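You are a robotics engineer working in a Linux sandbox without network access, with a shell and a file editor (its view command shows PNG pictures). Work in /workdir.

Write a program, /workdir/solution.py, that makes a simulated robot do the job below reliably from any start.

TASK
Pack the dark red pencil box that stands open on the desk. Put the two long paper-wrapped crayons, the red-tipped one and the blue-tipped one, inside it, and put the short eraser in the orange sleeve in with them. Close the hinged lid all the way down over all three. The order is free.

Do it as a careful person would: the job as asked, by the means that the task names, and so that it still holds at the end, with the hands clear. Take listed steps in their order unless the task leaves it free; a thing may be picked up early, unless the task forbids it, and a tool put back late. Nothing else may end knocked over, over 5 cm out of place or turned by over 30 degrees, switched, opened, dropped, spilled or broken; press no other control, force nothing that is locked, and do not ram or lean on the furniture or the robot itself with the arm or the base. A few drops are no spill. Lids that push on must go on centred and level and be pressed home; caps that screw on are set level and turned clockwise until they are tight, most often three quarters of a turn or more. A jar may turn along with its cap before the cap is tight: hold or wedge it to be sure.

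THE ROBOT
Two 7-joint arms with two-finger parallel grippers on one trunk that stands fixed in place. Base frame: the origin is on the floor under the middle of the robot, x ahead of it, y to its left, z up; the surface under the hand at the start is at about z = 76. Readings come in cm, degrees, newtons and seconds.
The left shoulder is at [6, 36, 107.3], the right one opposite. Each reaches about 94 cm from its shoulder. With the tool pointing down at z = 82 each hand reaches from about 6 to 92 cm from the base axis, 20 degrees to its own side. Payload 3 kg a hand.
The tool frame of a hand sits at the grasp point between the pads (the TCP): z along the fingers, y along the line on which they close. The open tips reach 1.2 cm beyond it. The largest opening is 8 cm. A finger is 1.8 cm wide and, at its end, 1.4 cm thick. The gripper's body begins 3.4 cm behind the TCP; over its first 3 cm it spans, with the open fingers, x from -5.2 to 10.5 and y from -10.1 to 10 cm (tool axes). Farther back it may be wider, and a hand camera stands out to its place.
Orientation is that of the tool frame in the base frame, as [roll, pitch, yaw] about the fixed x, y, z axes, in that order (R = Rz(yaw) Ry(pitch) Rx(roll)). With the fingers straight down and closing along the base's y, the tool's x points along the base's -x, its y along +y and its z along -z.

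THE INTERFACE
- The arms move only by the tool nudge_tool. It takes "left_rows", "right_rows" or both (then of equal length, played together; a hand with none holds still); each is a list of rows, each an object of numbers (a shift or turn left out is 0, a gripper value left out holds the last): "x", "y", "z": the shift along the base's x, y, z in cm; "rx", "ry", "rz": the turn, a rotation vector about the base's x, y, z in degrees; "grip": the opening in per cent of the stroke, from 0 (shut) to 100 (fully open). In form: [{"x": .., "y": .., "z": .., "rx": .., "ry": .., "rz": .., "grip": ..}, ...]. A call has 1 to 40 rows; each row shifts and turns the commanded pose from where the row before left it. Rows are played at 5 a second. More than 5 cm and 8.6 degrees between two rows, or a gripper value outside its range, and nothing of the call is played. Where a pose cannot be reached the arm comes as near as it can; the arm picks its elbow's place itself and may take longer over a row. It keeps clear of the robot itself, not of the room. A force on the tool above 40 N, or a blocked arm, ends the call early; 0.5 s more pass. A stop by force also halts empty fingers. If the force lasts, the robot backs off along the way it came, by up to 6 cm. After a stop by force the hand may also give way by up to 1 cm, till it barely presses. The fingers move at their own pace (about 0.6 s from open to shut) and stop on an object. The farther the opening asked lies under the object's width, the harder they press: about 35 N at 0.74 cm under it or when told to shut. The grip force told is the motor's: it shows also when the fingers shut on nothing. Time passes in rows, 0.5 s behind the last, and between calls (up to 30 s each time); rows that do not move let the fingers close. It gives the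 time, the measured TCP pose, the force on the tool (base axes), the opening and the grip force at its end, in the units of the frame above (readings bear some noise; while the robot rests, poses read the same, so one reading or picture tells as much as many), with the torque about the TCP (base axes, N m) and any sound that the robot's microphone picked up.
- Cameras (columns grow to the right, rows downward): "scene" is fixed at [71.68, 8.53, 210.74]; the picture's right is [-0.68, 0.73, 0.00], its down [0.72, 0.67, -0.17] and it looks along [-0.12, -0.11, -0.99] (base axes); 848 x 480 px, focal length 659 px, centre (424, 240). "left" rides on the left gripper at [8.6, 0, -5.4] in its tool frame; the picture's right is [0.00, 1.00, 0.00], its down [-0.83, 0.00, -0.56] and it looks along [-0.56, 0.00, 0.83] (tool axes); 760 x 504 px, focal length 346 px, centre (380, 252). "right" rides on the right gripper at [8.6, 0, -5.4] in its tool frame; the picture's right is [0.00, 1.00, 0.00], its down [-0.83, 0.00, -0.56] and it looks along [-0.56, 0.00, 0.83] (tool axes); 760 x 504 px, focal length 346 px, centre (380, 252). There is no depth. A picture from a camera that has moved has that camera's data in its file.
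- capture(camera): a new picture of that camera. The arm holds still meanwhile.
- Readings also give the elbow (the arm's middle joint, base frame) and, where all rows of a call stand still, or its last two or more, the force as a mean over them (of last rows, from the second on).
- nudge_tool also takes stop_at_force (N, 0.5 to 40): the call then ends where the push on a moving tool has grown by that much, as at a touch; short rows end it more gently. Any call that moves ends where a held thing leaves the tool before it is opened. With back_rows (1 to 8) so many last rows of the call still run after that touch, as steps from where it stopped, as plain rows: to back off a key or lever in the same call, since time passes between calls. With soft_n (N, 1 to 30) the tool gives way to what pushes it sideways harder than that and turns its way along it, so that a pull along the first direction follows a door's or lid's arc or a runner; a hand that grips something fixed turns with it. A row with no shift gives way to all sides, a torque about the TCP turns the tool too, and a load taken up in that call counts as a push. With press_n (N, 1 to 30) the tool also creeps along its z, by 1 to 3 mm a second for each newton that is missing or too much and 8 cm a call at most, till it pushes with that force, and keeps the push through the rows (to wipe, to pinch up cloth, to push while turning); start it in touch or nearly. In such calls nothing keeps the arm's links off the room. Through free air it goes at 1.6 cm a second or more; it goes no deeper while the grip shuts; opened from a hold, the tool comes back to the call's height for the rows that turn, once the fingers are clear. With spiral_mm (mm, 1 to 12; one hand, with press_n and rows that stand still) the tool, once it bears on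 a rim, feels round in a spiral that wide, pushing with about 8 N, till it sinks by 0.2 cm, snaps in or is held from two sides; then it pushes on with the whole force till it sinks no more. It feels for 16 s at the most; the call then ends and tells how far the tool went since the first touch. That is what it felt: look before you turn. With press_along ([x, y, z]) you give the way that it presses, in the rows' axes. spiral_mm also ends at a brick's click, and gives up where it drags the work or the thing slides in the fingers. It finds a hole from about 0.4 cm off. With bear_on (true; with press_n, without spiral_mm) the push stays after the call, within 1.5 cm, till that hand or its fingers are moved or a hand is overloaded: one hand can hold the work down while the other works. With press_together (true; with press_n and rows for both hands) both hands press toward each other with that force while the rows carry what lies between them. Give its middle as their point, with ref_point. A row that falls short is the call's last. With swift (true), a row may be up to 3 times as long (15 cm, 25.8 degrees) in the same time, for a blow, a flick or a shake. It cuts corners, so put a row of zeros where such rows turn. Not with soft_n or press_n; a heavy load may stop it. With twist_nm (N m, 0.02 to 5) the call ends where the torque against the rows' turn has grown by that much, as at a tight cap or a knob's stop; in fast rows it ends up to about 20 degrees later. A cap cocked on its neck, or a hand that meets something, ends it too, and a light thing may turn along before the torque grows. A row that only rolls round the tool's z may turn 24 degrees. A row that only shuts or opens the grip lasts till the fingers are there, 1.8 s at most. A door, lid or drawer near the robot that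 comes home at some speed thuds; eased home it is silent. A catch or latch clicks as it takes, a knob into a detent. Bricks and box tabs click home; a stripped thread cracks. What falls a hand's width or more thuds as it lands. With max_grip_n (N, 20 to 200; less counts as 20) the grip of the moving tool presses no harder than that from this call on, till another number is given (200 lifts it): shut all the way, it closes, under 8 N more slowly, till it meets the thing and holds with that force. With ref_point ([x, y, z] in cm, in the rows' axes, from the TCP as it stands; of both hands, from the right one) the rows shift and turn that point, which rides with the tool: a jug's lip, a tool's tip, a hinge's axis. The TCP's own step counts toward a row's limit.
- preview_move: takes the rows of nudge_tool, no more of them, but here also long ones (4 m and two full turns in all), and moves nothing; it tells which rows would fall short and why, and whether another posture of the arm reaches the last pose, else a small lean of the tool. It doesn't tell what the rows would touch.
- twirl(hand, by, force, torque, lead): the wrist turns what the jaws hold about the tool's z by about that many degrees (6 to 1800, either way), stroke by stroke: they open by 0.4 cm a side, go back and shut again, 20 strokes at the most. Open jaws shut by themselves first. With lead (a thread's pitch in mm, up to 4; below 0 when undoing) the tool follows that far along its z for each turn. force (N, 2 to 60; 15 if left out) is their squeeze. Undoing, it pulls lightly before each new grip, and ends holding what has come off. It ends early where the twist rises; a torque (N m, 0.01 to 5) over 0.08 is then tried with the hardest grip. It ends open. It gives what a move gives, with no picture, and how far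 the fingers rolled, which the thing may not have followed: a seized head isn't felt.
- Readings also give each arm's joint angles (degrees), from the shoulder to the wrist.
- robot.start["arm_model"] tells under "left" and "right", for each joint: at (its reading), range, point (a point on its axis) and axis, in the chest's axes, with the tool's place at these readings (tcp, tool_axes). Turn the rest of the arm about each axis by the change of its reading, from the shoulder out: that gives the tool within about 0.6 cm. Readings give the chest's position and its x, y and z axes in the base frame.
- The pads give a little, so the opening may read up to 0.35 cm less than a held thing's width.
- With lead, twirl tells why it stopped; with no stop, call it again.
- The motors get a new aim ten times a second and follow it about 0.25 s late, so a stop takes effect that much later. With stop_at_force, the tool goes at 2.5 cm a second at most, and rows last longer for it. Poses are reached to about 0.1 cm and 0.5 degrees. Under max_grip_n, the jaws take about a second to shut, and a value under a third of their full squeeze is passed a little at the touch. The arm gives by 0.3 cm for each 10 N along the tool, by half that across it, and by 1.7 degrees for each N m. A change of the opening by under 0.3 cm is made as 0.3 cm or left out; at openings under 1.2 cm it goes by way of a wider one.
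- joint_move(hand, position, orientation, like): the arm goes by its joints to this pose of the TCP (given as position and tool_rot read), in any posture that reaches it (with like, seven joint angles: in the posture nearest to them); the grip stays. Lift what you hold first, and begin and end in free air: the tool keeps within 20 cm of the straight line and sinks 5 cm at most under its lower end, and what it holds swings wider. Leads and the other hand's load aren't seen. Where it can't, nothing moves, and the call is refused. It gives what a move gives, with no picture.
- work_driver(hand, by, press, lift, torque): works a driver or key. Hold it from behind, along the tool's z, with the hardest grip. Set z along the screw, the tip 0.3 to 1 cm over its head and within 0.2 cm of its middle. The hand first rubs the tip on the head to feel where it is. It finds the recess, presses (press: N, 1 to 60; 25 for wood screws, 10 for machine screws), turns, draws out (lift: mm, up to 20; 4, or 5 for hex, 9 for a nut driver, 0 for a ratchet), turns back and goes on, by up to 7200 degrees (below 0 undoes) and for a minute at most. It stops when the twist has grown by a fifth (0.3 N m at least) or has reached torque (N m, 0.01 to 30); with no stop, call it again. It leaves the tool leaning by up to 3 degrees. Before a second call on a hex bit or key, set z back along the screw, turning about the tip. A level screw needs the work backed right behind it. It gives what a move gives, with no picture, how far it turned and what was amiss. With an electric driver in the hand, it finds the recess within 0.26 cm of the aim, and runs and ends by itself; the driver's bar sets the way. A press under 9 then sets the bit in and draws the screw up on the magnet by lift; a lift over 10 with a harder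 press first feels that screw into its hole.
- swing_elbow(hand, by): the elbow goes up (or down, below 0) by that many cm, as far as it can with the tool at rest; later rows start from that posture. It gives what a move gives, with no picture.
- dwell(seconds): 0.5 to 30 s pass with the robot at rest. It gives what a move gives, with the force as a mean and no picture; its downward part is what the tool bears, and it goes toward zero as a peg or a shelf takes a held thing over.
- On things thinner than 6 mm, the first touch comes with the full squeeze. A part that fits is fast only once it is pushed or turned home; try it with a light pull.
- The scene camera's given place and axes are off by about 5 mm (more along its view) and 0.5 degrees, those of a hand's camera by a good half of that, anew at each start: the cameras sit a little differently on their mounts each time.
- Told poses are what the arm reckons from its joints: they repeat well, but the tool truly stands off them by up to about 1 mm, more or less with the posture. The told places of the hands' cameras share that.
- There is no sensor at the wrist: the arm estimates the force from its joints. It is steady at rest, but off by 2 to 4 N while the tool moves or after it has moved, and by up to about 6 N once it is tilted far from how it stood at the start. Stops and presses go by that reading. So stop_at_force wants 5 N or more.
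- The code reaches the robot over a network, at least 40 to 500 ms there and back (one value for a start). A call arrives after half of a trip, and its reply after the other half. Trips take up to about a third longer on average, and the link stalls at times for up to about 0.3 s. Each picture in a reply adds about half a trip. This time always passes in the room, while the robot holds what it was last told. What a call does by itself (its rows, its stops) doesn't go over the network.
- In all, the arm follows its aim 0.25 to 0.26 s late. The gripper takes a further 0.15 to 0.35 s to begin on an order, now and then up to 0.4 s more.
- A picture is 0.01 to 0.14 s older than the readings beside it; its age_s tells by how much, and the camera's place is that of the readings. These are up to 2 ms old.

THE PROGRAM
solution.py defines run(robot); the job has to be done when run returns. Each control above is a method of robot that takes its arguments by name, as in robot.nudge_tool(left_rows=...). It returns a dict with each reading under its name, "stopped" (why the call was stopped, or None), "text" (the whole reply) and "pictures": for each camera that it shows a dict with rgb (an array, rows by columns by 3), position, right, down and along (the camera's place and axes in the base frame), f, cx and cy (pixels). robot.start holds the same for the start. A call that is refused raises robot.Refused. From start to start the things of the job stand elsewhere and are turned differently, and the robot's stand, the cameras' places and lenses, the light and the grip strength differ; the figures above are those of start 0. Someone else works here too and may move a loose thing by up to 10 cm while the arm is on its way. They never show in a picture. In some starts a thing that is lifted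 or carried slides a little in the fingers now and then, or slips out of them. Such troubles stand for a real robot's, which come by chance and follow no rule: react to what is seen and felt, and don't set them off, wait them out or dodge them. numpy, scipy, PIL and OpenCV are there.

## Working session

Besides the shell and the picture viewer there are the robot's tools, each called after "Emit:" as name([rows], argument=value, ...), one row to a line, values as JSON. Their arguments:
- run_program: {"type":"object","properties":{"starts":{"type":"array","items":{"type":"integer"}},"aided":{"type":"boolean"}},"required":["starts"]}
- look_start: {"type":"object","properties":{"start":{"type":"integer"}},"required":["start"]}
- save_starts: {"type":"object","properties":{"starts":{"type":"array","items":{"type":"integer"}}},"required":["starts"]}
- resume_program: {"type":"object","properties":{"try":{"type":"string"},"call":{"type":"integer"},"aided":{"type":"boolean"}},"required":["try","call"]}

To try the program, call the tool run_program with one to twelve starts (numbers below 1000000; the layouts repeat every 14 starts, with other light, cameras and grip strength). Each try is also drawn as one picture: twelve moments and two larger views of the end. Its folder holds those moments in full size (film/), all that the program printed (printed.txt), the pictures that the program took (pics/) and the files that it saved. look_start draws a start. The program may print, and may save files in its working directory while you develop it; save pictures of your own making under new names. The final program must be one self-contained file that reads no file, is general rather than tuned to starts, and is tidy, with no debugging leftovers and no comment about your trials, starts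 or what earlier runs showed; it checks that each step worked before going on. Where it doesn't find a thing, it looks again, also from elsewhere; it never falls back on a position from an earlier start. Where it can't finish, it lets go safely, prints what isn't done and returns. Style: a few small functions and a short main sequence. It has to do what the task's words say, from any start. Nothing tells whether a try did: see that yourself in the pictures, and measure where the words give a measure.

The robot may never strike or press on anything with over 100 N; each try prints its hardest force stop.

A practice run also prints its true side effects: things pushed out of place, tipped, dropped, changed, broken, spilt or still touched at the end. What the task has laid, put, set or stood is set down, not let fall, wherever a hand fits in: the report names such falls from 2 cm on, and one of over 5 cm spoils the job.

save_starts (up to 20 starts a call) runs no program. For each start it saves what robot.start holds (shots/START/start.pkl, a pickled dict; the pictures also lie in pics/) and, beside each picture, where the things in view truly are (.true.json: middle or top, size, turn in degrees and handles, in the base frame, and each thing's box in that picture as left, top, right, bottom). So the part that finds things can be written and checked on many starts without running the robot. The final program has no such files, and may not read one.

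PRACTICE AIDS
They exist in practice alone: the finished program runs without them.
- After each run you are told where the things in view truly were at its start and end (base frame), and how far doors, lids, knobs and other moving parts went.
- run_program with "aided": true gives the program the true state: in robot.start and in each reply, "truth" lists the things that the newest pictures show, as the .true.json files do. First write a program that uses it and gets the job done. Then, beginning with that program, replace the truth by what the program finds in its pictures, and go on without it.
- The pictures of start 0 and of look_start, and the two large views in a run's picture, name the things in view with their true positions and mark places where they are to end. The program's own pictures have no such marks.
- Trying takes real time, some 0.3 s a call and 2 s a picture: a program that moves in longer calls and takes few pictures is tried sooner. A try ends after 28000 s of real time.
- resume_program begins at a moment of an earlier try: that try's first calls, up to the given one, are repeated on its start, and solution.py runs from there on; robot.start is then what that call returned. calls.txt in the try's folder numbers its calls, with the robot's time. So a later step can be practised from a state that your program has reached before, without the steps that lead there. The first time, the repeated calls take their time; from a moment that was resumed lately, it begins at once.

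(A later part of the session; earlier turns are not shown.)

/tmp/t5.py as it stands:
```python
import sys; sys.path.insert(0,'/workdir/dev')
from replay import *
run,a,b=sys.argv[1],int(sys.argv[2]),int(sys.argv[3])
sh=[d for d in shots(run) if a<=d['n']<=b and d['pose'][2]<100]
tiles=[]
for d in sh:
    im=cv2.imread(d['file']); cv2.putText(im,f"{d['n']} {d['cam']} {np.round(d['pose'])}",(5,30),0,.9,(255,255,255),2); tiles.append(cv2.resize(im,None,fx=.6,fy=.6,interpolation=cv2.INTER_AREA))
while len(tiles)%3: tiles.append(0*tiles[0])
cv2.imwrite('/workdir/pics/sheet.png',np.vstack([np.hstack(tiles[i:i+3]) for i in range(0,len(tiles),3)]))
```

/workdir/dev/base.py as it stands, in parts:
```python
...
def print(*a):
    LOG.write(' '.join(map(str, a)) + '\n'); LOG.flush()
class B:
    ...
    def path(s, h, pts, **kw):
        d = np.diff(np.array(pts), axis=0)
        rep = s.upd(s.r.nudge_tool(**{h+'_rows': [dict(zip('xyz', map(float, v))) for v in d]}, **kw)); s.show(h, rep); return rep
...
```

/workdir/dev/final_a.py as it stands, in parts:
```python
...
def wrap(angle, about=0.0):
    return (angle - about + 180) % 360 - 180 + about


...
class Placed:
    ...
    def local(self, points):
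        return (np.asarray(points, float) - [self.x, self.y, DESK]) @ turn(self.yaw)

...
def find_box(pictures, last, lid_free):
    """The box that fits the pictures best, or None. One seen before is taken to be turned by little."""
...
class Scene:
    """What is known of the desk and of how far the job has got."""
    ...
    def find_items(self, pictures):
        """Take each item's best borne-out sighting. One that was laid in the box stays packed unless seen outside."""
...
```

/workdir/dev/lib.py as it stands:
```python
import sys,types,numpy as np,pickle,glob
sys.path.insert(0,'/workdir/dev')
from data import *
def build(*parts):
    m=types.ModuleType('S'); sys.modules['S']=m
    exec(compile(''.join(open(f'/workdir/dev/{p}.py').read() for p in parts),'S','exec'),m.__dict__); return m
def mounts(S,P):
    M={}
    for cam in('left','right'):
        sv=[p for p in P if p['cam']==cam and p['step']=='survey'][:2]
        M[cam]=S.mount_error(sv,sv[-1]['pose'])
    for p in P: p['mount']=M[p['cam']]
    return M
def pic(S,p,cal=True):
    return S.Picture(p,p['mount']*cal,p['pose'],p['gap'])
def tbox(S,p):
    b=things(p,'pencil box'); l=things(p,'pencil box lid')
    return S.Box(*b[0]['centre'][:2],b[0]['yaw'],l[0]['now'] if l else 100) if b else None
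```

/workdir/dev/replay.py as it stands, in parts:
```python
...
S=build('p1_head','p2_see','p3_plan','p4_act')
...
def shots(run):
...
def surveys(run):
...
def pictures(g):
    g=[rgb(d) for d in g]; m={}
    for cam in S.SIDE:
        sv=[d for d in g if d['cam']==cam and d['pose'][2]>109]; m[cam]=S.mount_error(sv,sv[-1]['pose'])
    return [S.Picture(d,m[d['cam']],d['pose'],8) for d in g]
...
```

View /workdir/pics/sheet.png

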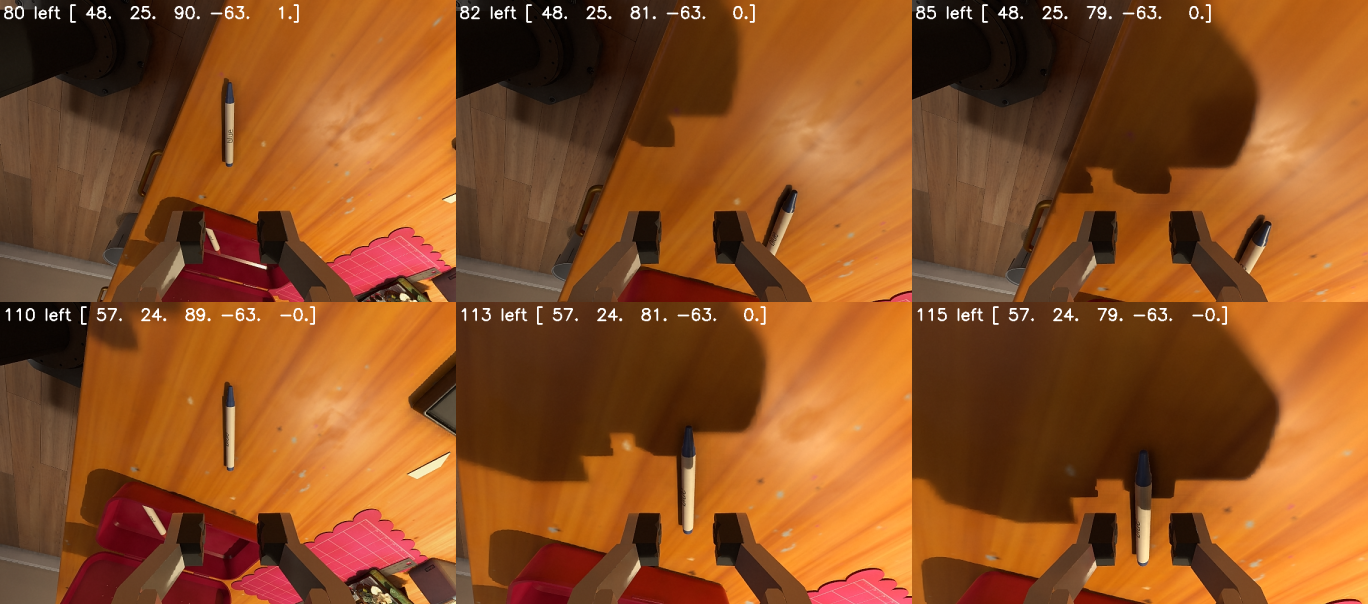

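Emit:
run_program(starts=[5014,20317,77778,31415,271828,999983,4242,60606,123456,8675])

```text
start 5014: the program ran to its end; ended at 385 s after 180 calls; force stops 0; side effects: none; picture: runs/017_start5014/film.png
truly, at the start (base frame, cm): crayon middle [59.8, 8.4, 76.4], turned 110.0 degrees; pencil box middle [69.6, -8.8, 77.7], turned 83.0 degrees; crayon middle [51.8, 33.8, 76.4], turned -107.0 degrees; eraser middle [57.8, -13.1, 76.6], turned 157.0 degrees; pencil box lid middle [61.9, -7.9, 84.7], turned to 100.0 degrees (shut 0.0, open 100.0); ink pad middle [84.0, 38.0, 76.8], turned -90.0 degrees; hole press lever middle [81.6, -36.0, 89.5], turned to -0.0 degrees (shut 0.0, open 30.0); chipboard scrap middle [85.1, 28.9, 76.1], turned -105.0 degrees
truly, at the end (base frame, cm): pencil box middle [69.6, -8.7, 77.7], turned 83.0 degrees; pencil box lid middle [69.6, -8.7, 80.6], turned to -0.0 degrees (shut 0.0, open 100.0); embosser crank middle [79.3, -64.0, 87.2], turned to 0.0 degrees (shut 0.0, open 720.0); hole press lever middle [81.6, -36.0, 89.5], turned to -0.0 degrees (shut 0.0, open 30.0); rubber stamp middle [80.0, 49.0, 77.4], turned -90.0 degrees; wooden plaque middle [81.5, 61.0, 76.6], turned -87.0 degrees; embosser roller middle [87.5, -64.0, 82.0], turned to -0.0 degrees (shut 0.0, open 360.0); hole press pin middle [86.5, -36.0, 83.0], slid to -0.0 (shut 0.0, open 2.2); embosser bed middle [87.5, -57.8, 79.8], slid to 0.0 (shut 0.0, open 12.0); rubber stamp middle [85.5, 49.0, 77.4], turned -85.0 degrees; ink pad middle [84.0, 38.0, 76.8], turned -90.0 degrees; embossing press middle [87.5, -64.0, 81.1], turned -90.0 degrees; hole press middle [85.3, -36.0, 81.0], turned -90.0 degrees; sanding block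 middle [81.0, 75.0, 77.5], turned 0.0 degrees
truly, parts that move: pencil box lid turns from 0 (shut) to 100 (open) degrees: 100 at the start, -0 to 100 on the way, -0 at the end; hole press lever turns from 0 (shut) to 30 (open) degrees: -0 at the start, -0 to -0 on the way, -0 at the end; embosser crank turns from 0 (shut) to 720 (open) degrees: 0 at the start, 0 to 0 on the way, 0 at the end; hole press pin slides from 0 (shut) to 22 (open) mm: -0 at the start, -0 to -0 on the way, -0 at the end; embosser bed slides from 0 (shut) to 120 (open) mm: 0 at the start, 0 to 0 on the way, 0 at the end; embosser roller turns from 0 (shut) to 360 (open) degrees: -0 at the start, -0 to -0 on the way, -0 at the end; middle desk drawer slides from 0 (shut) to 320 (open) mm: 0 at the start, 0 to 0 on the way, 0 at the end; left desk drawer slides from 0 (shut) to 320 (open) mm: 0 at the start, 0 to 0 on the way, 0 at the end
Done: both crayons and the eraser are in the box, and its lid is shut.

start 20317: the program ran to its end; ended at 350 s after 180 calls; force stops 0; side effects: none; picture: runs/017_start20317/film.png
truly, at the start (base frame, cm): crayon middle [65.7, 36.7, 76.4], turned -118.0 degrees; pencil box middle [54.3, 1.2, 77.7], turned 165.0 degrees; crayon middle [64.8, 25.1, 76.4], turned -47.0 degrees; eraser middle [57.3, -11.8, 76.6], turned -81.0 degrees; pencil box lid middle [52.2, -6.3, 84.7], turned to 100.0 degrees (shut 0.0, open 100.0); ink pad middle [79.0, 33.0, 76.8], turned -90.0 degrees; rubber stamp middle [75.0, 44.0, 77.4], turned -90.0 degrees; chipboard scrap middle [80.1, 23.9, 76.1], turned -105.0 degrees; rubber stamp middle [80.5, 44.0, 77.4], turned -85.0 degrees; hole press lever middle [76.6, -41.0, 89.5], turned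 to -0.0 degrees (shut 0.0, open 30.0); chipboard scrap middle [74.0, -20.1, 76.1], turned -65.0 degrees; chipboard scrap middle [86.6, 25.3, 76.1], turned -40.0 degrees; wooden plaque middle [76.5, 56.0, 76.6], turned -87.0 degrees; chipboard scrap middle [73.2, -32.9, 76.1], turned -20.0 degrees; chipboard card middle [92.5, 33.5, 76.1], turned -94.0 degrees; self-adhesive rose middle [82.0, -28.0, 76.6], turned -16.0 degrees
truly, at the end (base frame, cm): pencil box middle [54.3, 1.1, 77.7], turned 165.0 degrees; pencil box lid middle [54.3, 1.1, 80.6], turned to -0.0 degrees (shut 0.0, open 100.0); hole press lever middle [76.6, -41.0, 89.5], turned to -0.0 degrees (shut 0.0, open 30.0); hole press pin middle [81.5, -41.0, 83.0], slid to -0.0 (shut 0.0, open 2.2); rubber stamp middle [75.0, 44.0, 77.4], turned -90.0 degrees; wooden plaque middle [76.5, 56.0, 76.6], turned -87.0 degrees; embosser bed middle [82.5, -62.8, 79.8], slid to 0.0 (shut 0.0, open 12.0); rubber stamp middle [80.5, 44.0, 77.4], turned -85.0 degrees; hole press middle [80.3, -41.0, 81.0], turned -90.0 degrees; embosser roller middle [82.5, -69.0, 82.0], turned to -0.0 degrees (shut 0.0, open 360.0); sanding block middle [76.0, 70.0, 77.5], turned 0.0 degrees; chipboard scrap middle [73.2, -32.9, 76.1], turned -20.0 degrees; ink pad middle [79.0, 33.0, 76.8], turned -90.0 degrees; embossing press middle [82.5, -69.0, 81.1], turned -90.0 degrees; paint dauber middle [88.5, 56.0, 80.1], turned -90.0 degrees
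truly, parts that move: pencil box lid turns from 0 (shut) to 100 (open) degrees: 100 at the start, -0 to 100 on the way, -0 at the end; hole press lever turns from 0 (shut) to 30 (open) degrees: -0 at the start, -0 to -0 on the way, -0 at the end; hole press pin slides from 0 (shut) to 22 (open) mm: -0 at the start, -0 to -0 on the way, -0 at the end; embosser bed slides from 0 (shut) to 120 (open) mm: 0 at the start, 0 to 0 on the way, 0 at the end; embosser roller turns from 0 (shut) to 360 (open) degrees: -0 at the start, -0 to -0 on the way, -0 at the end; embosser crank turns from 0 (shut) to 720 (open) degrees: 0 at the start, 0 to 0 on the way, 0 at the end; middle desk drawer slides from 0 (shut) to 320 (open) mm: 0 at the start, 0 to 0 on the way, 0 at the end; roller yoke slides from 0 (shut) to 3 (open) mm: -0 at the start, -0 to -0 on the way, -0 at the end
Done: both crayons and the eraser are in the box, and its lid is shut.

start 77778: the program ran to its end; ended at 400 s after 198 calls; force stops 0; side effects: none; picture: runs/017_start77778/film.png
truly, at the start (base frame, cm): crayon middle [54.4, 44.6, 76.4], turned 56.0 degrees; pencil box middle [59.6, 6.8, 77.7], turned 179.0 degrees; crayon middle [49.1, 23.8, 76.4], turned 117.0 degrees; eraser middle [64.2, -33.4, 76.6], turned -143.0 degrees; pencil box lid middle [59.4, -1.0, 84.7], turned to 100.0 degrees (shut 0.0, open 100.0); chipboard scrap middle [74.0, -15.1, 76.1], turned -65.0 degrees; hole press lever middle [76.6, -36.0, 89.5], turned to -0.0 degrees (shut 0.0, open 30.0); chipboard scrap middle [73.2, -28.0, 76.1], turned -20.0 degrees; ink pad middle [79.0, 38.0, 76.8], turned -90.0 degrees; self-adhesive rose middle [82.0, -23.0, 76.6], turned -16.0 degrees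; self-adhesive rose middle [84.0, -18.5, 76.6], turned -53.0 degrees; chipboard scrap middle [80.1, 28.9, 76.1], turned -105.0 degrees; waxed backing card middle [83.0, -20.8, 76.0], turned -98.0 degrees; hole press pin middle [81.5, -36.0, 83.0], slid to -0.0 (shut 0.0, open 2.2); rubber stamp middle [75.0, 49.0, 77.4], turned -90.0 degrees; hole press middle [80.2, -36.0, 81.0], turned -90.0 degrees
truly, at the end (base frame, cm): pencil box middle [59.7, 6.7, 77.7], turned 179.0 degrees; pencil box lid middle [59.7, 6.8, 80.6], turned to -0.0 degrees (shut 0.0, open 100.0); embosser crank middle [74.3, -64.0, 87.2], turned to 0.0 degrees (shut 0.0, open 720.0); hole press lever middle [76.6, -36.0, 89.5], turned to -0.0 degrees (shut 0.0, open 30.0); rubber stamp middle [75.0, 49.0, 77.4], turned -90.0 degrees; embosser roller middle [82.5, -64.0, 82.0], turned to -0.0 degrees (shut 0.0, open 360.0); hole press pin middle [81.5, -36.0, 83.0], slid to -0.0 (shut 0.0, open 2.2); embosser bed middle [82.5, -57.8, 79.8], slid to 0.0 (shut 0.0, open 12.0); wooden plaque middle [76.5, 61.0, 76.6], turned -87.0 degrees; rubber stamp middle [80.5, 49.0, 77.4], turned -85.0 degrees; ink pad middle [79.0, 38.0, 76.8], turned -90.0 degrees; embossing press middle [82.5, -64.0, 81.1], turned -90.0 degrees; hole press middle [80.2, -36.0, 81.0], turned -90.0 degrees; sanding block middle [76.0, 75.0, 77.5], turned 0.0 degrees; paint dauber middle [88.5, 61.0, 80.1], turned -90.0 degrees; chipboard scrap middle [73.2, -28.0, 76.1], turned -20.0 degrees
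truly, parts that move: pencil box lid turns from 0 (shut) to 100 (open) degrees: 100 at the start, -0 to 100 on the way, -0 at the end; hole press lever turns from 0 (shut) to 30 (open) degrees: -0 at the start, -0 to -0 on the way, -0 at the end; hole press pin slides from 0 (shut) to 22 (open) mm: -0 at the start, -0 to -0 on the way, -0 at the end; embosser bed slides from 0 (shut) to 120 (open) mm: 0 at the start, 0 to 0 on the way, 0 at the end; hot melt stick slides from 0 (shut) to 42 (open) mm: 0 at the start, 0 to 0 on the way, 0 at the end; embosser crank turns from 0 (shut) to 720 (open) degrees: 0 at the start, 0 to 0 on the way, 0 at the end; embosser roller turns from 0 (shut) to 360 (open) degrees: -0 at the start, -0 to -0 on the way, -0 at the end; left desk drawer slides from 0 (shut) to 320 (open) mm: 0 at the start, 0 to 0 on the way, 0 at the end
Setback: the red crayon is no longer where it was
Done: both crayons and the eraser are in the box, and its lid is shut.

start 31415: the program ran to its end; ended at 413 s after 202 calls; force stops 0; side effects: none; picture: runs/017_start31415/film.png
truly, at the start (base frame, cm): crayon middle [62.7, 28.5, 76.4], turned 56.0 degrees; pencil box middle [52.5, -4.3, 77.7], turned -130.0 degrees; crayon middle [59.7, 39.8, 76.4], turned -170.0 degrees; eraser middle [62.2, -25.9, 76.6], turned 124.0 degrees; pencil box lid middle [58.5, -9.3, 84.7], turned to 100.0 degrees (shut 0.0, open 100.0); hole press lever middle [76.6, -36.0, 89.5], turned to -0.0 degrees (shut 0.0, open 30.0); chipboard scrap middle [73.2, -28.0, 76.1], turned -20.0 degrees; hole press pin middle [81.5, -36.0, 83.0], slid to -0.0 (shut 0.0, open 2.2); ink pad middle [79.0, 38.0, 76.8], turned -90.0 degrees; chipboard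 scrap middle [74.0, -15.1, 76.1], turned -65.0 degrees; rubber stamp middle [75.0, 49.0, 77.4], turned -90.0 degrees; chipboard scrap middle [80.1, 28.9, 76.1], turned -105.0 degrees; self-adhesive rose middle [82.0, -23.0, 76.6], turned -16.0 degrees; hole press middle [80.2, -36.0, 81.0], turned -90.0 degrees
truly, at the end (base frame, cm): pencil box middle [52.6, -4.4, 77.7], turned -130.0 degrees; pencil box lid middle [52.5, -4.4, 80.6], turned to -0.0 degrees (shut 0.0, open 100.0); embosser crank middle [74.3, -64.0, 87.2], turned to 0.0 degrees (shut 0.0, open 720.0); hole press lever middle [76.6, -36.0, 89.5], turned to -0.0 degrees (shut 0.0, open 30.0); rubber stamp middle [75.0, 49.0, 77.4], turned -90.0 degrees; embosser roller middle [82.5, -64.0, 82.0], turned to -0.0 degrees (shut 0.0, open 360.0); hole press pin middle [81.5, -36.0, 83.0], slid to -0.0 (shut 0.0, open 2.2); embosser bed middle [82.5, -57.8, 79.8], slid to 0.0 (shut 0.0, open 12.0); wooden plaque middle [76.5, 61.0, 76.6], turned -87.0 degrees; rubber stamp middle [80.5, 49.0, 77.4], turned -85.0 degrees; ink pad middle [79.0, 38.0, 76.8], turned -90.0 degrees; embossing press middle [82.5, -64.0, 81.1], turned -90.0 degrees; hole press middle [80.2, -36.0, 81.0], turned -90.0 degrees; sanding block middle [76.0, 75.0, 77.5], turned 0.0 degrees; paint dauber middle [88.5, 61.0, 80.1], turned -90.0 degrees; chipboard scrap middle [73.2, -28.0, 76.1], turned -20.0 degrees
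truly, parts that move: pencil box lid turns from 0 (shut) to 100 (open) degrees: 100 at the start, -0 to 100 on the way, -0 at the end; hole press lever turns from 0 (shut) to 30 (open) degrees: -0 at the start, -0 to -0 on the way, -0 at the end; hole press pin slides from 0 (shut) to 22 (open) mm: -0 at the start, -0 to -0 on the way, -0 at the end; embosser crank turns from 0 (shut) to 720 (open) degrees: 0 at the start, 0 to 0 on the way, 0 at the end; embosser bed slides from 0 (shut) to 120 (open) mm: 0 at the start, 0 to 0 on the way, 0 at the end; embosser roller turns from 0 (shut) to 360 (open) degrees: -0 at the start, -0 to -0 on the way, -0 at the end; middle desk drawer slides from 0 (shut) to 320 (open) mm: 0 at the start, 0 to 0 on the way, 0 at the end; left desk drawer slides from 0 (shut) to 320 (open) mm: 0 at the start, 0 to 0 on the way, 0 at the end
Setback: the eraser is not between the fingers
Done: both crayons and the eraser are in the box, and its lid is shut.

start 271828: the program ran to its end; ended at 370 s after 179 calls; force stops 1, the hardest at 40 N; side effects: none; picture: runs/017_start271828/film.png
truly, at the start (base frame, cm): crayon middle [49.8, 33.3, 76.4], turned -73.0 degrees; pencil box middle [60.4, 0.4, 77.7], turned -105.0 degrees; crayon middle [49.9, 5.6, 76.4], turned -87.0 degrees; eraser middle [62.6, -36.9, 76.6], turned -138.0 degrees; pencil box lid middle [67.9, -1.6, 84.7], turned to 100.0 degrees (shut 0.0, open 100.0); hole press lever middle [76.6, -41.0, 89.5], turned to -0.0 degrees (shut 0.0, open 30.0); chipboard scrap middle [74.0, -20.1, 76.1], turned -65.0 degrees; chipboard scrap middle [73.2, -32.9, 76.1], turned -20.0 degrees; hole press pin middle [81.5, -41.0, 83.0], slid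 to -0.0 (shut 0.0, open 2.2); self-adhesive rose middle [82.0, -28.0, 76.6], turned -16.0 degrees; waxed backing card middle [83.0, -25.7, 76.0], turned -98.0 degrees; self-adhesive rose middle [84.0, -23.5, 76.6], turned -53.0 degrees; hole press middle [80.3, -41.0, 81.0], turned -90.0 degrees; ink pad middle [79.0, 33.0, 76.8], turned -90.0 degrees; rubber stamp middle [75.0, 44.0, 77.4], turned -90.0 degrees; chipboard scrap middle [93.1, -31.4, 76.1], turned -130.0 degrees
truly, at the end (base frame, cm): pencil box middle [60.5, 0.4, 77.7], turned -105.0 degrees; pencil box lid middle [60.5, 0.4, 80.6], turned to -0.0 degrees (shut 0.0, open 100.0); hole press lever middle [76.6, -41.0, 89.5], turned to -0.0 degrees (shut 0.0, open 30.0); embosser crank middle [74.3, -69.0, 87.2], turned to 0.0 degrees (shut 0.0, open 720.0); hole press pin middle [81.5, -41.0, 83.0], slid to -0.0 (shut 0.0, open 2.2); rubber stamp middle [75.0, 44.0, 77.4], turned -90.0 degrees; wooden plaque middle [76.5, 56.0, 76.6], turned -87.0 degrees; embosser bed middle [82.5, -62.8, 79.8], slid to 0.0 (shut 0.0, open 12.0); rubber stamp middle [80.5, 44.0, 77.4], turned -85.0 degrees; hole press middle [80.3, -41.0, 81.0], turned -90.0 degrees; embosser roller middle [82.5, -69.0, 82.0], turned to -0.0 degrees (shut 0.0, open 360.0); sanding block middle [76.0, 70.0, 77.5], turned 0.0 degrees; chipboard scrap middle [73.2, -32.9, 76.1], turned -20.0 degrees; ink pad middle [79.0, 33.0, 76.8], turned -90.0 degrees; embossing press middle [82.5, -69.0, 81.1], turned -90.0 degrees; paint dauber middle [88.5, 56.0, 80.1], turned -90.0 degrees
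truly, parts that move: pencil box lid turns from 0 (shut) to 100 (open) degrees: 100 at the start, -0 to 100 on the way, -0 at the end; hole press lever turns from 0 (shut) to 30 (open) degrees: -0 at the start, -0 to -0 on the way, -0 at the end; hole press pin slides from 0 (shut) to 22 (open) mm: -0 at the start, -0 to -0 on the way, -0 at the end; embosser bed slides from 0 (shut) to 120 (open) mm: 0 at the start, 0 to 0 on the way, 0 at the end; embosser roller turns from 0 (shut) to 360 (open) degrees: -0 at the start, -0 to -0 on the way, -0 at the end; embosser crank turns from 0 (shut) to 720 (open) degrees: 0 at the start, 0 to 0 on the way, 0 at the end; middle desk drawer slides from 0 (shut) to 320 (open) mm: 0 at the start, 0 to 0 on the way, 0 at the end; right desk drawer slides from 0 (shut) to 320 (open) mm: 0 at the start, 0 to 0 on the way, 0 at the end
Done: both crayons and the eraser are in the box, and its lid is shut.

start 999983: the program ran to its end; ended at 416 s after 199 calls; force stops 0; side effects: none; picture: runs/017_start999983/film.png
truly, at the start (base frame, cm): crayon middle [68.4, 34.2, 76.4], turned -78.0 degrees; pencil box middle [57.2, -3.1, 77.7], turned -40.0 degrees; crayon middle [59.9, 21.7, 76.4], turned -43.0 degrees; eraser middle [53.5, -27.6, 76.6], turned 155.0 degrees; pencil box lid middle [62.2, 2.9, 84.7], turned to 100.0 degrees (shut 0.0, open 100.0); hole press lever middle [81.6, -46.0, 89.5], turned to -0.0 degrees (shut 0.0, open 30.0); chipboard scrap middle [79.0, -25.1, 76.1], turned -65.0 degrees; chipboard scrap middle [78.2, -38.0, 76.1], turned -20.0 degrees; self-adhesive rose middle [87.0, -33.0, 76.6], turned -16.0 degrees; hole press pin middle [86.5, -46.0, 83.0], slid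 to -0.0 (shut 0.0, open 2.2); waxed backing card middle [88.0, -30.8, 76.0], turned -98.0 degrees; self-adhesive rose middle [89.0, -28.5, 76.6], turned -53.0 degrees; hole press middle [85.2, -46.0, 81.0], turned -90.0 degrees
truly, at the end (base frame, cm): pencil box middle [57.3, -3.1, 77.7], turned -40.0 degrees; pencil box lid middle [57.3, -3.1, 80.6], turned to -0.0 degrees (shut 0.0, open 100.0); hole press lever middle [81.6, -46.0, 89.5], turned to -0.0 degrees (shut 0.0, open 30.0); embosser crank middle [79.3, -74.0, 87.2], turned to 0.0 degrees (shut 0.0, open 720.0); hole press pin middle [86.5, -46.0, 83.0], slid to -0.0 (shut 0.0, open 2.2); wooden plaque middle [81.5, 51.0, 76.6], turned -87.0 degrees; rubber stamp middle [80.0, 39.0, 77.4], turned -90.0 degrees; sanding block middle [81.0, 65.0, 77.5], turned 0.0 degrees; chipboard scrap middle [78.2, -38.0, 76.1], turned -20.0 degrees; hole press middle [85.2, -46.0, 81.0], turned -90.0 degrees; rubber stamp middle [85.5, 39.0, 77.4], turned -85.0 degrees; embosser bed middle [87.5, -67.8, 79.8], slid to 0.0 (shut 0.0, open 12.0)
truly, parts that move: pencil box lid turns from 0 (shut) to 100 (open) degrees: 100 at the start, -0 to 100 on the way, -0 at the end; hole press lever turns from 0 (shut) to 30 (open) degrees: -0 at the start, -0 to -0 on the way, -0 at the end; hole press pin slides from 0 (shut) to 22 (open) mm: -0 at the start, -0 to -0 on the way, -0 at the end; embosser bed slides from 0 (shut) to 120 (open) mm: 0 at the start, 0 to 0 on the way, 0 at the end; roller yoke slides from 0 (shut) to 3 (open) mm: -0 at the start, -0 to -0 on the way, -0 at the end; embosser crank turns from 0 (shut) to 720 (open) degrees: 0 at the start, 0 to 0 on the way, 0 at the end; middle desk drawer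 slides from 0 (shut) to 320 (open) mm: 0 at the start, 0 to 0 on the way, 0 at the end; left desk drawer slides from 0 (shut) to 320 (open) mm: 0 at the start, 0 to 0 on the way, 0 at the end
Setback: the red crayon is no longer where it was
Done: both crayons and the eraser are in the box, and its lid is shut.

start 4242: the program ran to its end; ended at 371 s after 179 calls; force stops 0; side effects: none; picture: runs/017_start4242/film.png
truly, at the start (base frame, cm): crayon middle [54.8, 11.3, 76.4], turned -139.0 degrees; pencil box middle [61.6, -5.4, 77.7], turned 166.0 degrees; crayon middle [61.9, 25.7, 76.4], turned 172.0 degrees; eraser middle [55.5, -32.8, 76.6], turned -11.0 degrees; pencil box lid middle [59.8, -13.0, 84.7], turned to 100.0 degrees (shut 0.0, open 100.0); chipboard scrap middle [85.1, 23.9, 76.1], turned -105.0 degrees; hole press lever middle [81.6, -41.0, 89.5], turned to -0.0 degrees (shut 0.0, open 30.0); ink pad middle [84.0, 33.0, 76.8], turned -90.0 degrees; chipboard scrap middle [91.6, 25.3, 76.1], turned -40.0 degrees; rubber stamp middle [80.0, 44.0, 77.4], turned -90.0 degrees; chipboard scrap middle [79.0, -20.1, 76.1], turned -65.0 degrees; chipboard scrap middle [78.2, -32.9, 76.1], turned -20.0 degrees; pink craft mat middle [90.8, 0.0, 76.1], turned -103.0 degrees
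truly, at the end (base frame, cm): pencil box middle [61.7, -5.4, 77.7], turned 167.0 degrees; pencil box lid middle [61.7, -5.4, 80.6], turned to -0.0 degrees (shut 0.0, open 100.0); hole press lever middle [81.6, -41.0, 89.5], turned to -0.0 degrees (shut 0.0, open 30.0); rubber stamp middle [80.0, 44.0, 77.4], turned -90.0 degrees; hole press pin middle [86.5, -41.0, 83.0], slid to -0.0 (shut 0.0, open 2.2); wooden plaque middle [81.5, 56.0, 76.6], turned -87.0 degrees; rubber stamp middle [85.5, 44.0, 77.4], turned -85.0 degrees; embosser bed middle [87.5, -62.8, 79.8], slid to 0.0 (shut 0.0, open 12.0); sanding block middle [81.0, 70.0, 77.5], turned 0.0 degrees; hole press middle [85.3, -41.0, 81.0], turned -90.0 degrees; embosser roller middle [87.5, -69.0, 82.0], turned to -0.0 degrees (shut 0.0, open 360.0); chipboard scrap middle [78.2, -32.9, 76.1], turned -20.0 degrees; ink pad middle [84.0, 33.0, 76.8], turned -90.0 degrees; embossing press middle [87.5, -69.0, 81.1], turned -90.0 degrees
truly, parts that move: pencil box lid turns from 0 (shut) to 100 (open) degrees: 100 at the start, -0 to 100 on the way, -0 at the end; hole press lever turns from 0 (shut) to 30 (open) degrees: -0 at the start, -0 to -0 on the way, -0 at the end; embosser crank turns from 0 (shut) to 720 (open) degrees: 0 at the start, 0 to 0 on the way, 0 at the end; hole press pin slides from 0 (shut) to 22 (open) mm: -0 at the start, -0 to -0 on the way, -0 at the end; embosser bed slides from 0 (shut) to 120 (open) mm: 0 at the start, 0 to 0 on the way, 0 at the end; embosser roller turns from 0 (shut) to 360 (open) degrees: -0 at the start, -0 to -0 on the way, -0 at the end; middle desk drawer slides from 0 (shut) to 320 (open) mm: 0 at the start, 0 to 0 on the way, 0 at the end; left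 desk drawer slides from 0 (shut) to 320 (open) mm: 0 at the start, 0 to 0 on the way, 0 at the end
Done: both crayons and the eraser are in the box, and its lid is shut.

start 60606: the program ran to its end; ended at 446 s after 204 calls; force stops 0; side effects: none; picture: runs/017_start60606/film.png
truly, at the start (base frame, cm): crayon middle [54.8, 11.3, 76.4], turned -139.0 degrees; pencil box middle [61.6, -5.4, 77.7], turned 166.0 degrees; crayon middle [61.9, 25.7, 76.4], turned 172.0 degrees; eraser middle [55.5, -32.8, 76.6], turned -11.0 degrees; pencil box lid middle [59.8, -13.0, 84.7], turned to 100.0 degrees (shut 0.0, open 100.0); hole press lever middle [81.6, -41.0, 89.5], turned to -0.0 degrees (shut 0.0, open 30.0); chipboard scrap middle [79.0, -20.1, 76.1], turned -65.0 degrees; chipboard scrap middle [78.2, -33.0, 76.1], turned -20.0 degrees; chipboard scrap middle [85.1, 23.9, 76.1], turned -105.0 degrees; ink pad middle [84.0, 33.0, 76.8], turned -90.0 degrees; hole press pin middle [86.5, -41.0, 83.0], slid to -0.0 (shut 0.0, open 2.2)
truly, at the end (base frame, cm): pencil box middle [61.8, -5.6, 77.7], turned 167.0 degrees; pencil box lid middle [61.8, -5.5, 80.6], turned to -0.0 degrees (shut 0.0, open 100.0); hole press lever middle [81.6, -41.0, 89.5], turned to -0.0 degrees (shut 0.0, open 30.0); embosser crank middle [79.3, -69.0, 87.2], turned to 0.0 degrees (shut 0.0, open 720.0); rubber stamp middle [80.0, 44.0, 77.4], turned -90.0 degrees; hole press pin middle [86.5, -41.0, 83.0], slid to -0.0 (shut 0.0, open 2.2); wooden plaque middle [81.5, 56.0, 76.6], turned -87.0 degrees; rubber stamp middle [85.5, 44.0, 77.4], turned -85.0 degrees; embosser bed middle [87.5, -62.8, 79.8], slid to 0.0 (shut 0.0, open 12.0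); sanding block middle [81.0, 70.0, 77.5], turned 0.0 degrees; hole press middle [85.2, -41.0, 81.0], turned -90.0 degrees; embosser roller middle [87.5, -69.0, 82.0], turned to -0.0 degrees (shut 0.0, open 360.0); chipboard scrap middle [78.2, -33.0, 76.1], turned -20.0 degrees; ink pad middle [84.0, 33.0, 76.8], turned -90.0 degrees
truly, parts that move: pencil box lid turns from 0 (shut) to 100 (open) degrees: 100 at the start, -0 to 100 on the way, -0 at the end; hole press lever turns from 0 (shut) to 30 (open) degrees: -0 at the start, -0 to -0 on the way, -0 at the end; hole press pin slides from 0 (shut) to 22 (open) mm: -0 at the start, -0 to -0 on the way, -0 at the end; embosser crank turns from 0 (shut) to 720 (open) degrees: 0 at the start, 0 to 0 on the way, 0 at the end; embosser bed slides from 0 (shut) to 120 (open) mm: 0 at the start, 0 to 0 on the way, 0 at the end; embosser roller turns from 0 (shut) to 360 (open) degrees: -0 at the start, -0 to -0 on the way, -0 at the end; middle desk drawer slides from 0 (shut) to 320 (open) mm: 0 at the start, 0 to 0 on the way, 0 at the end; right desk drawer slides from 0 (shut) to 320 (open) mm: 0 at the start, 0 to 0 on the way, 0 at the end
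Setback: the red crayon is not between the fingers
Done: both crayons and the eraser are in the box, and its lid is shut.

start 123456: the program ran to its end; ended at 502 s after 264 calls; force stops 0; side effects: pencil box was pushed out of place; picture: runs/017_start123456/film.png
truly, at the start (base frame, cm): crayon middle [49.8, 33.3, 76.4], turned -73.0 degrees; pencil box middle [60.4, 0.4, 77.7], turned -105.0 degrees; crayon middle [49.9, 5.6, 76.4], turned -87.0 degrees; eraser middle [62.6, -36.9, 76.6], turned -138.0 degrees; pencil box lid middle [67.9, -1.6, 84.7], turned to 100.0 degrees (shut 0.0, open 100.0); hole press lever middle [76.6, -41.0, 89.5], turned to -0.0 degrees (shut 0.0, open 30.0); chipboard scrap middle [74.0, -20.1, 76.1], turned -65.0 degrees; ink pad middle [79.0, 33.0, 76.8], turned -90.0 degrees; chipboard scrap middle [80.1, 23.9, 76.1], turned -105.0 degrees; chipboard scrap middle [73.2, -32.9, 76.1], turned -20.0 degrees
truly, at the end (base frame, cm): pencil box middle [66.4, -1.3, 77.7], turned -75.0 degrees; pencil box lid middle [66.4, -1.3, 80.6], turned to -0.0 degrees (shut 0.0, open 100.0); hole press lever middle [76.6, -41.0, 89.5], turned to -0.0 degrees (shut 0.0, open 30.0); hole press pin middle [81.5, -41.0, 83.0], slid to -0.0 (shut 0.0, open 2.2); rubber stamp middle [75.0, 44.0, 77.4], turned -90.0 degrees; wooden plaque middle [76.5, 56.0, 76.6], turned -87.0 degrees; embosser bed middle [82.5, -62.8, 79.8], slid to 0.0 (shut 0.0, open 12.0); rubber stamp middle [80.5, 44.0, 77.4], turned -85.0 degrees; hole press middle [80.3, -41.0, 81.0], turned -90.0 degrees; embosser roller middle [82.5, -69.0, 82.0], turned to -0.0 degrees (shut 0.0, open 360.0); sanding block middle [76.0, 70.0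, 77.5], turned 0.0 degrees; chipboard scrap middle [73.2, -32.9, 76.1], turned -20.0 degrees; ink pad middle [79.0, 33.0, 76.8], turned -90.0 degrees; embossing press middle [82.5, -69.0, 81.1], turned -90.0 degrees; paint dauber middle [88.5, 56.0, 80.1], turned -90.0 degrees; left desk drawer middle [63.1, 55.0, 65.3], slid to 0.0 (shut 0.0, open 32.0)
truly, parts that move: pencil box lid turns from 0 (shut) to 100 (open) degrees: 100 at the start, -0 to 100 on the way, -0 at the end; hole press lever turns from 0 (shut) to 30 (open) degrees: -0 at the start, -0 to -0 on the way, -0 at the end; hole press pin slides from 0 (shut) to 22 (open) mm: -0 at the start, -0 to -0 on the way, -0 at the end; embosser crank turns from 0 (shut) to 720 (open) degrees: 0 at the start, 0 to 0 on the way, 0 at the end; roller yoke slides from 0 (shut) to 3 (open) mm: -0 at the start, -0 to -0 on the way, -0 at the end; embosser bed slides from 0 (shut) to 120 (open) mm: 0 at the start, 0 to 0 on the way, 0 at the end; embosser roller turns from 0 (shut) to 360 (open) degrees: -0 at the start, -0 to -0 on the way, -0 at the end; middle desk drawer slides from 0 (shut) to 320 (open) mm: 0 at the start, 0 to 0 on the way, 0 at the end
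Setback: the left hand did not get where it was sent (stopped in row 8 (left hand): the held thing left the tool; the commanded pose is now the measured one)
Setback: the blue crayon is no longer where it was
Setback: the box is no longer where it was
Done: both crayons and the eraser are in the box, and its lid is shut.

start 8675: the program ran to its end; ended at 437 s after 206 calls; force stops 0; side effects: none; picture: runs/017_start8675/film.png
truly, at the start (base frame, cm): crayon middle [56.4, 2.2, 76.4], turned 18.0 degrees; pencil box middle [61.4, -15.4, 77.7], turned 168.0 degrees; crayon middle [57.2, 18.5, 76.4], turned -165.0 degrees; eraser middle [59.4, -39.0, 76.6], turned -71.0 degrees; pencil box lid middle [59.8, -23.0, 84.7], turned to 100.0 degrees (shut 0.0, open 100.0); hole press lever middle [81.6, -46.0, 89.5], turned to -0.0 degrees (shut 0.0, open 30.0)
truly, at the end (base frame, cm): pencil box middle [61.5, -15.5, 77.7], turned 169.0 degrees; pencil box lid middle [61.5, -15.5, 80.6], turned to -0.0 degrees (shut 0.0, open 100.0); hole press lever middle [81.6, -46.0, 89.5], turned to -0.0 degrees (shut 0.0, open 30.0); embosser crank middle [79.3, -74.0, 87.2], turned to 0.0 degrees (shut 0.0, open 720.0); hole press pin middle [86.5, -46.0, 83.0], slid to -0.0 (shut 0.0, open 2.2); wooden plaque middle [81.5, 51.0, 76.6], turned -87.0 degrees; rubber stamp middle [80.0, 39.0, 77.4], turned -90.0 degrees; sanding block middle [81.0, 65.0, 77.5], turned 0.0 degrees; chipboard scrap middle [78.2, -38.0, 76.1], turned -20.0 degrees; hole press middle [85.2, -46.0, 81.0], turned -90.0 degrees; rubber stamp middle [85.5, 39.0, 77.4], turned -85.0 degrees; embosser bed middle [87.5, -67.8, 79.8], slid to 0.0 (shut 0.0, open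 12.0)
truly, parts that move: pencil box lid turns from 0 (shut) to 100 (open) degrees: 100 at the start, -0 to 100 on the way, -0 at the end; hole press lever turns from 0 (shut) to 30 (open) degrees: -0 at the start, -0 to -0 on the way, -0 at the end; hole press pin slides from 0 (shut) to 22 (open) mm: -0 at the start, -0 to -0 on the way, -0 at the end; embosser crank turns from 0 (shut) to 720 (open) degrees: 0 at the start, 0 to 0 on the way, 0 at the end; embosser bed slides from 0 (shut) to 120 (open) mm: 0 at the start, 0 to 0 on the way, 0 at the end; middle desk drawer slides from 0 (shut) to 320 (open) mm: 0 at the start, 0 to 0 on the way, 0 at the end; embosser roller turns from 0 (shut) to 360 (open) degrees: -0 at the start, -0 to -0 on the way, -0 at the end; right desk drawer slides from 0 (shut) to 320 (open) mm: 0 at the start, 0 to 0 on the way, 0 at the end
Setback: the blue crayon did not go down freely
Setback: the right hand did not get where it was sent (stopped in row 12 (right hand): the held thing left the tool; the commanded pose is now the measured one)
Done: both crayons and the eraser are in the box, and its lid is shut.
```

```bash
cd /workdir; python3 /tmp/t5.py 017_start123456 60 200; cat > /tmp/t6.py <<'E'
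import sys; sys.path.insert(0,'/workdir/dev')
from replay import *
run=sys.argv[1]
last=None
for g in surveys(run):
    ps=pictures(g); sc=S.Scene(); look=g[-1]['pose'][2]<109
    sc.box=last=S.find_box(ps[:-1] if look else ps,last,True)
    if look: sc.find_items(ps)
    print(g[0]['n'],len(g),np.round(S.astuple(sc.box),1),*[f"{n[:3]}({i.x:.1f},{i.y:.1f},{S.wrap(i.yaw):.0f}) loc{sc.box.local([i.x,i.y,76])[:2]}" for n,i in sc.items.items()],sc.packed)
E
python3 /tmp/t6.py 017_start123456
```

```text
3 15 [ 60.4   0.4 255.  100. ] era(62.9,-37.0,-137) loc[35.5 12.1] red(49.9,33.4,-73) loc[-29.1 -18.7] blu(49.9,5.5,-86) loc[ -2.2 -11.4] set()
62 7 [ 60.4   0.4 255.  100. ] era(62.6,-36.7,-140) loc[35.3 11.8] red(60.5,6.3,124) loc[-5.7 -1.3] blu(49.9,5.6,-86) loc[ -2.2 -11.4] {'red crayon'}
96 7 [ 60.4   0.4 255.2 100. ] era(62.5,-36.7,-140) loc[35.4 11.6] red(60.5,6.3,124) loc[-5.7 -1.4] blu(48.8,-0.3,-75) loc[  3.7 -11. ] {'red crayon'}
120 7 [ 60.4   0.4 255.  100. ] era(62.5,-36.7,-139) loc[35.3 11.6] red(60.7,6.0,124) loc[-5.5 -1.2] blu(51.7,-7.1,-75) loc[ 9.5 -6.4] {'red crayon'}
162 7 [ 66.4  -1.4 283.  100. ] era(62.5,-36.6,-138) loc[ 33.4 -11.8] red(64.6,4.2,141) loc[-5.9 -0.5] blu(51.1,0.1,-180) loc[ -4.9 -14.6] {'red crayon'}
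202 7 [ 66.4  -1.4 283.  100. ] era(62.6,-36.8,-139) loc[ 33.6 -11.8] blu(66.9,-4.1,-135) loc[ 2.8 -0.2] red(64.7,4.2,140) loc[-5.9 -0.5] {'red crayon', 'blue crayon'}
241 7 [ 66.4  -1.4 283.  100. ] era(67.7,-3.9,-53) loc[2.8 0.6] red(64.5,4.5,140) loc[-6.2 -0.6] {'eraser', 'red crayon'}
271 6 [ 66.3  -1.2 285.5  56. ] set()
296 6 [ 66.5  -1.3 285.2   0.5] set()
```

View /workdir/pics/sheet.png

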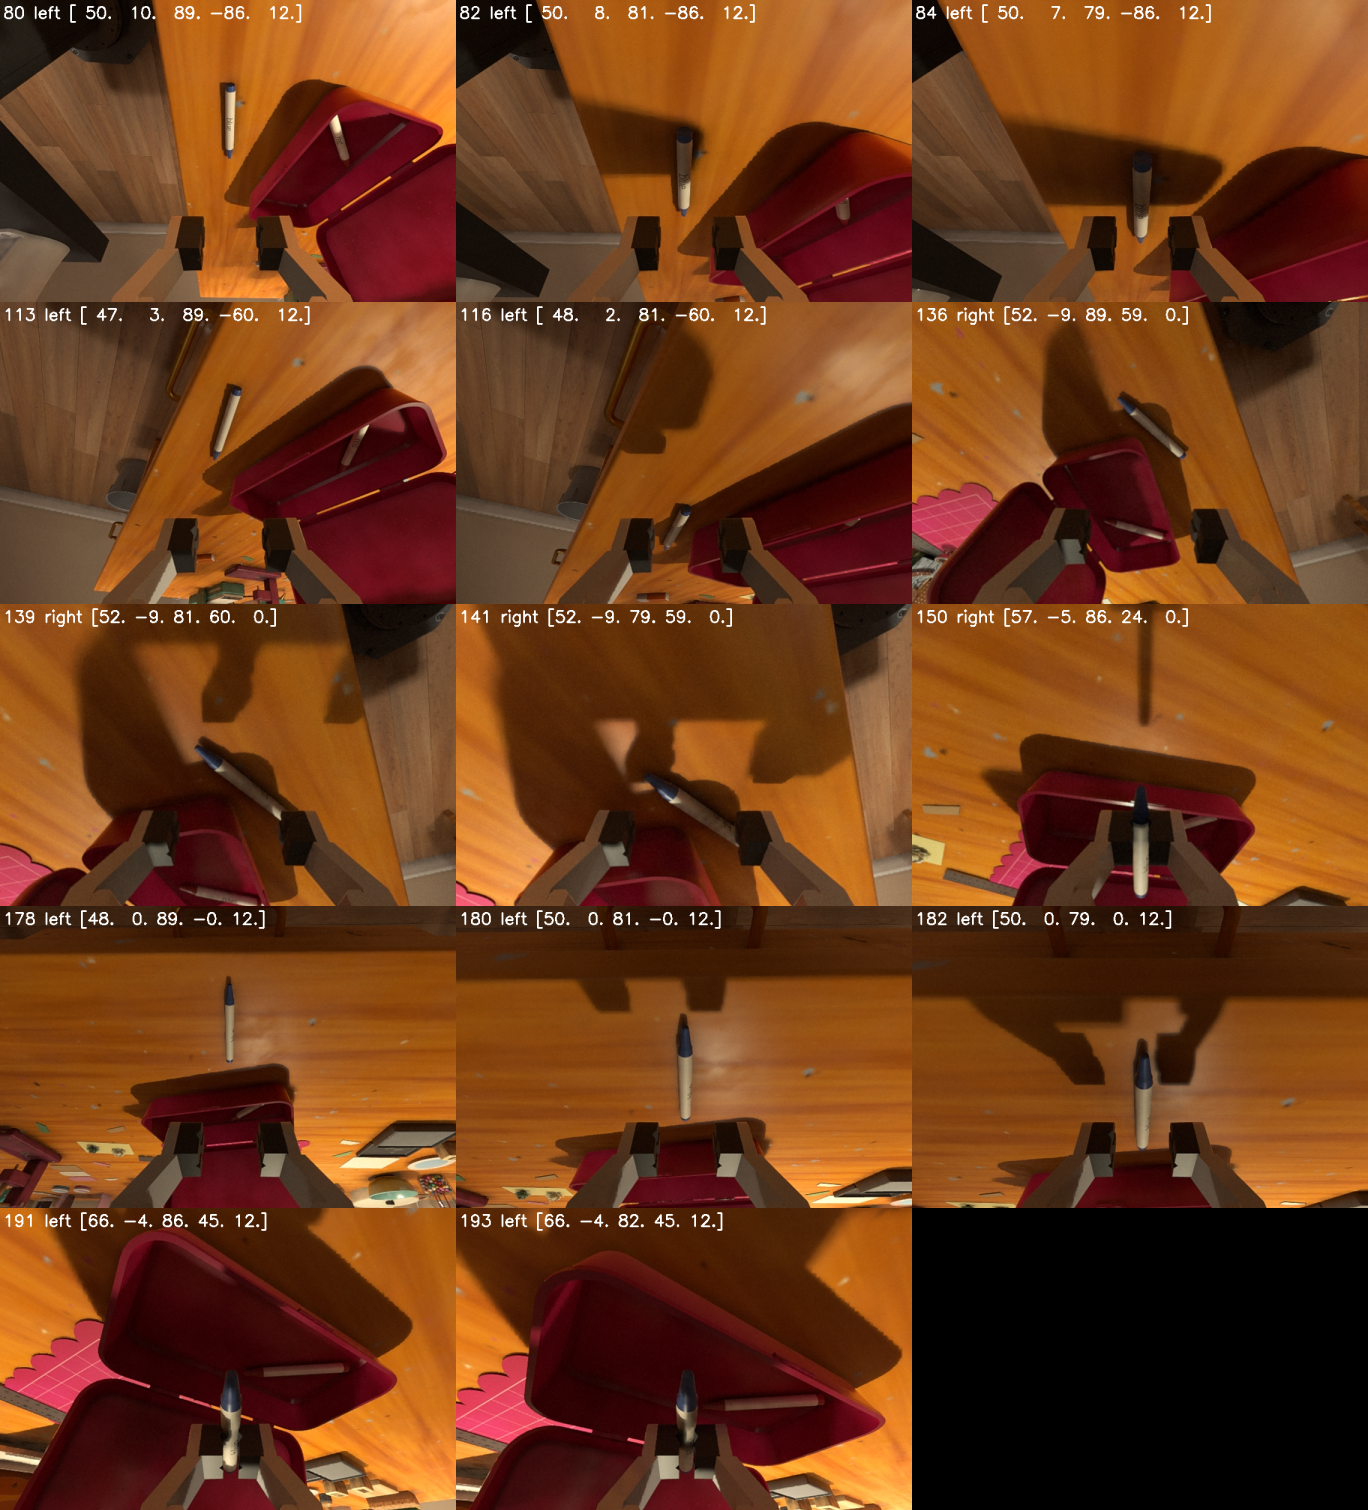

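```bash
cd /workdir; awk '{printf "%s %s %s; ", $1,$2,$4}' runs/017_start123456/calls.txt | tr ';' '\n' | sed -n 100,135p | tr '\n' ';'; echo; head -3 runs/017_start123456/calls.txt; python3 - <<'E'
import sys; sys.path.insert(0,'/workdir/dev')
from replay import *
caps=[l.split()[0] for l in open('/workdir/runs/017_start123456/calls.txt') if 'capture' in l]
sh=shots('017_start123456'); print(len(caps),len(sh))
for c,d in zip(caps,sh):
    if 130<d['n']<165: print(c,d['n'],d['pose'])
E
grep -n -i "stop\|force" runs/017_start271828/calls.txt | head; tail -32 runs/017_start271828/calls.txt | tr '\n' ';'; cat runs/017_start271828/printed.txt
```

```text
 100 189.7 nudge_tool; 101 189.8 capture; 102 189.9 capture; 103 193.4 nudge_tool; 104 193.5 capture; 105 193.6 capture; 106 197.6 nudge_tool; 107 197.7 capture; 108 201.1 nudge_tool; 109 209.0 preview_move; 110 212.7 nudge_tool; 111 217.6 nudge_tool; 112 217.7 capture; 113 221.9 nudge_tool; 114 222.0 capture; 115 224.0 nudge_tool; 116 224.0 capture; 117 228.3 nudge_tool; 118 229.1 nudge_tool; 119 232.2 nudge_tool; 120 232.4 preview_move; 121 233.6 nudge_tool; 122 235.3 nudge_tool; 123 236.1 nudge_tool; 124 236.1 capture; 125 236.4 preview_move; 126 237.2 nudge_tool; 127 238.6 nudge_tool; 128 242.7 nudge_tool; 129 245.7 nudge_tool; 130 247.3 nudge_tool; 131 248.6 nudge_tool; 132 250.6 nudge_tool; 133 254.1 nudge_tool; 134 256.6 nudge_tool; 135 256.6 capture;
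1 5.8 s nudge_tool
2 5.8 s capture
3 6.0 s capture
95 95
112 136 [52.3 -9.4 89.4 59.3  0.1]
114 139 [52.3 -9.4 81.4 59.8  0. ]
116 141 [52.3 -9.5 78.9 59.3  0.4]
124 150 [57.4 -5.  85.6 24.4  0.2]
135 162 [ 67.   32.1 110.    0.3 -19.9]
136 163 [ 67.1 -32.  110.1  -0.1 -19.6]
148 316.9 s nudge_tool;149 317.1 s capture;150 317.5 s capture;151 319.4 s nudge_tool;152 319.6 s capture;153 320.0 s capture;154 323.1 s nudge_tool;155 323.3 s capture;156 323.7 s capture;157 324.7 s preview_move;158 328.2 s nudge_tool;159 328.4 s capture;160 332.6 s nudge_tool;161 337.8 s nudge_tool;162 338.9 s nudge_tool;163 342.9 s nudge_tool;164 345.2 s nudge_tool;165 347.6 s nudge_tool;166 348.7 s nudge_tool;167 350.1 s nudge_tool;168 354.2 s nudge_tool;169 356.3 s nudge_tool;170 359.9 s nudge_tool;171 362.6 s nudge_tool;172 362.8 s capture;173 363.2 s capture;174 365.1 s nudge_tool;175 365.3 s capture;176 365.7 s capture;177 369.4 s nudge_tool;178 369.6 s capture;179 370.0 s capture;Done: both crayons and the eraser are in the box, and its lid is shut.
```

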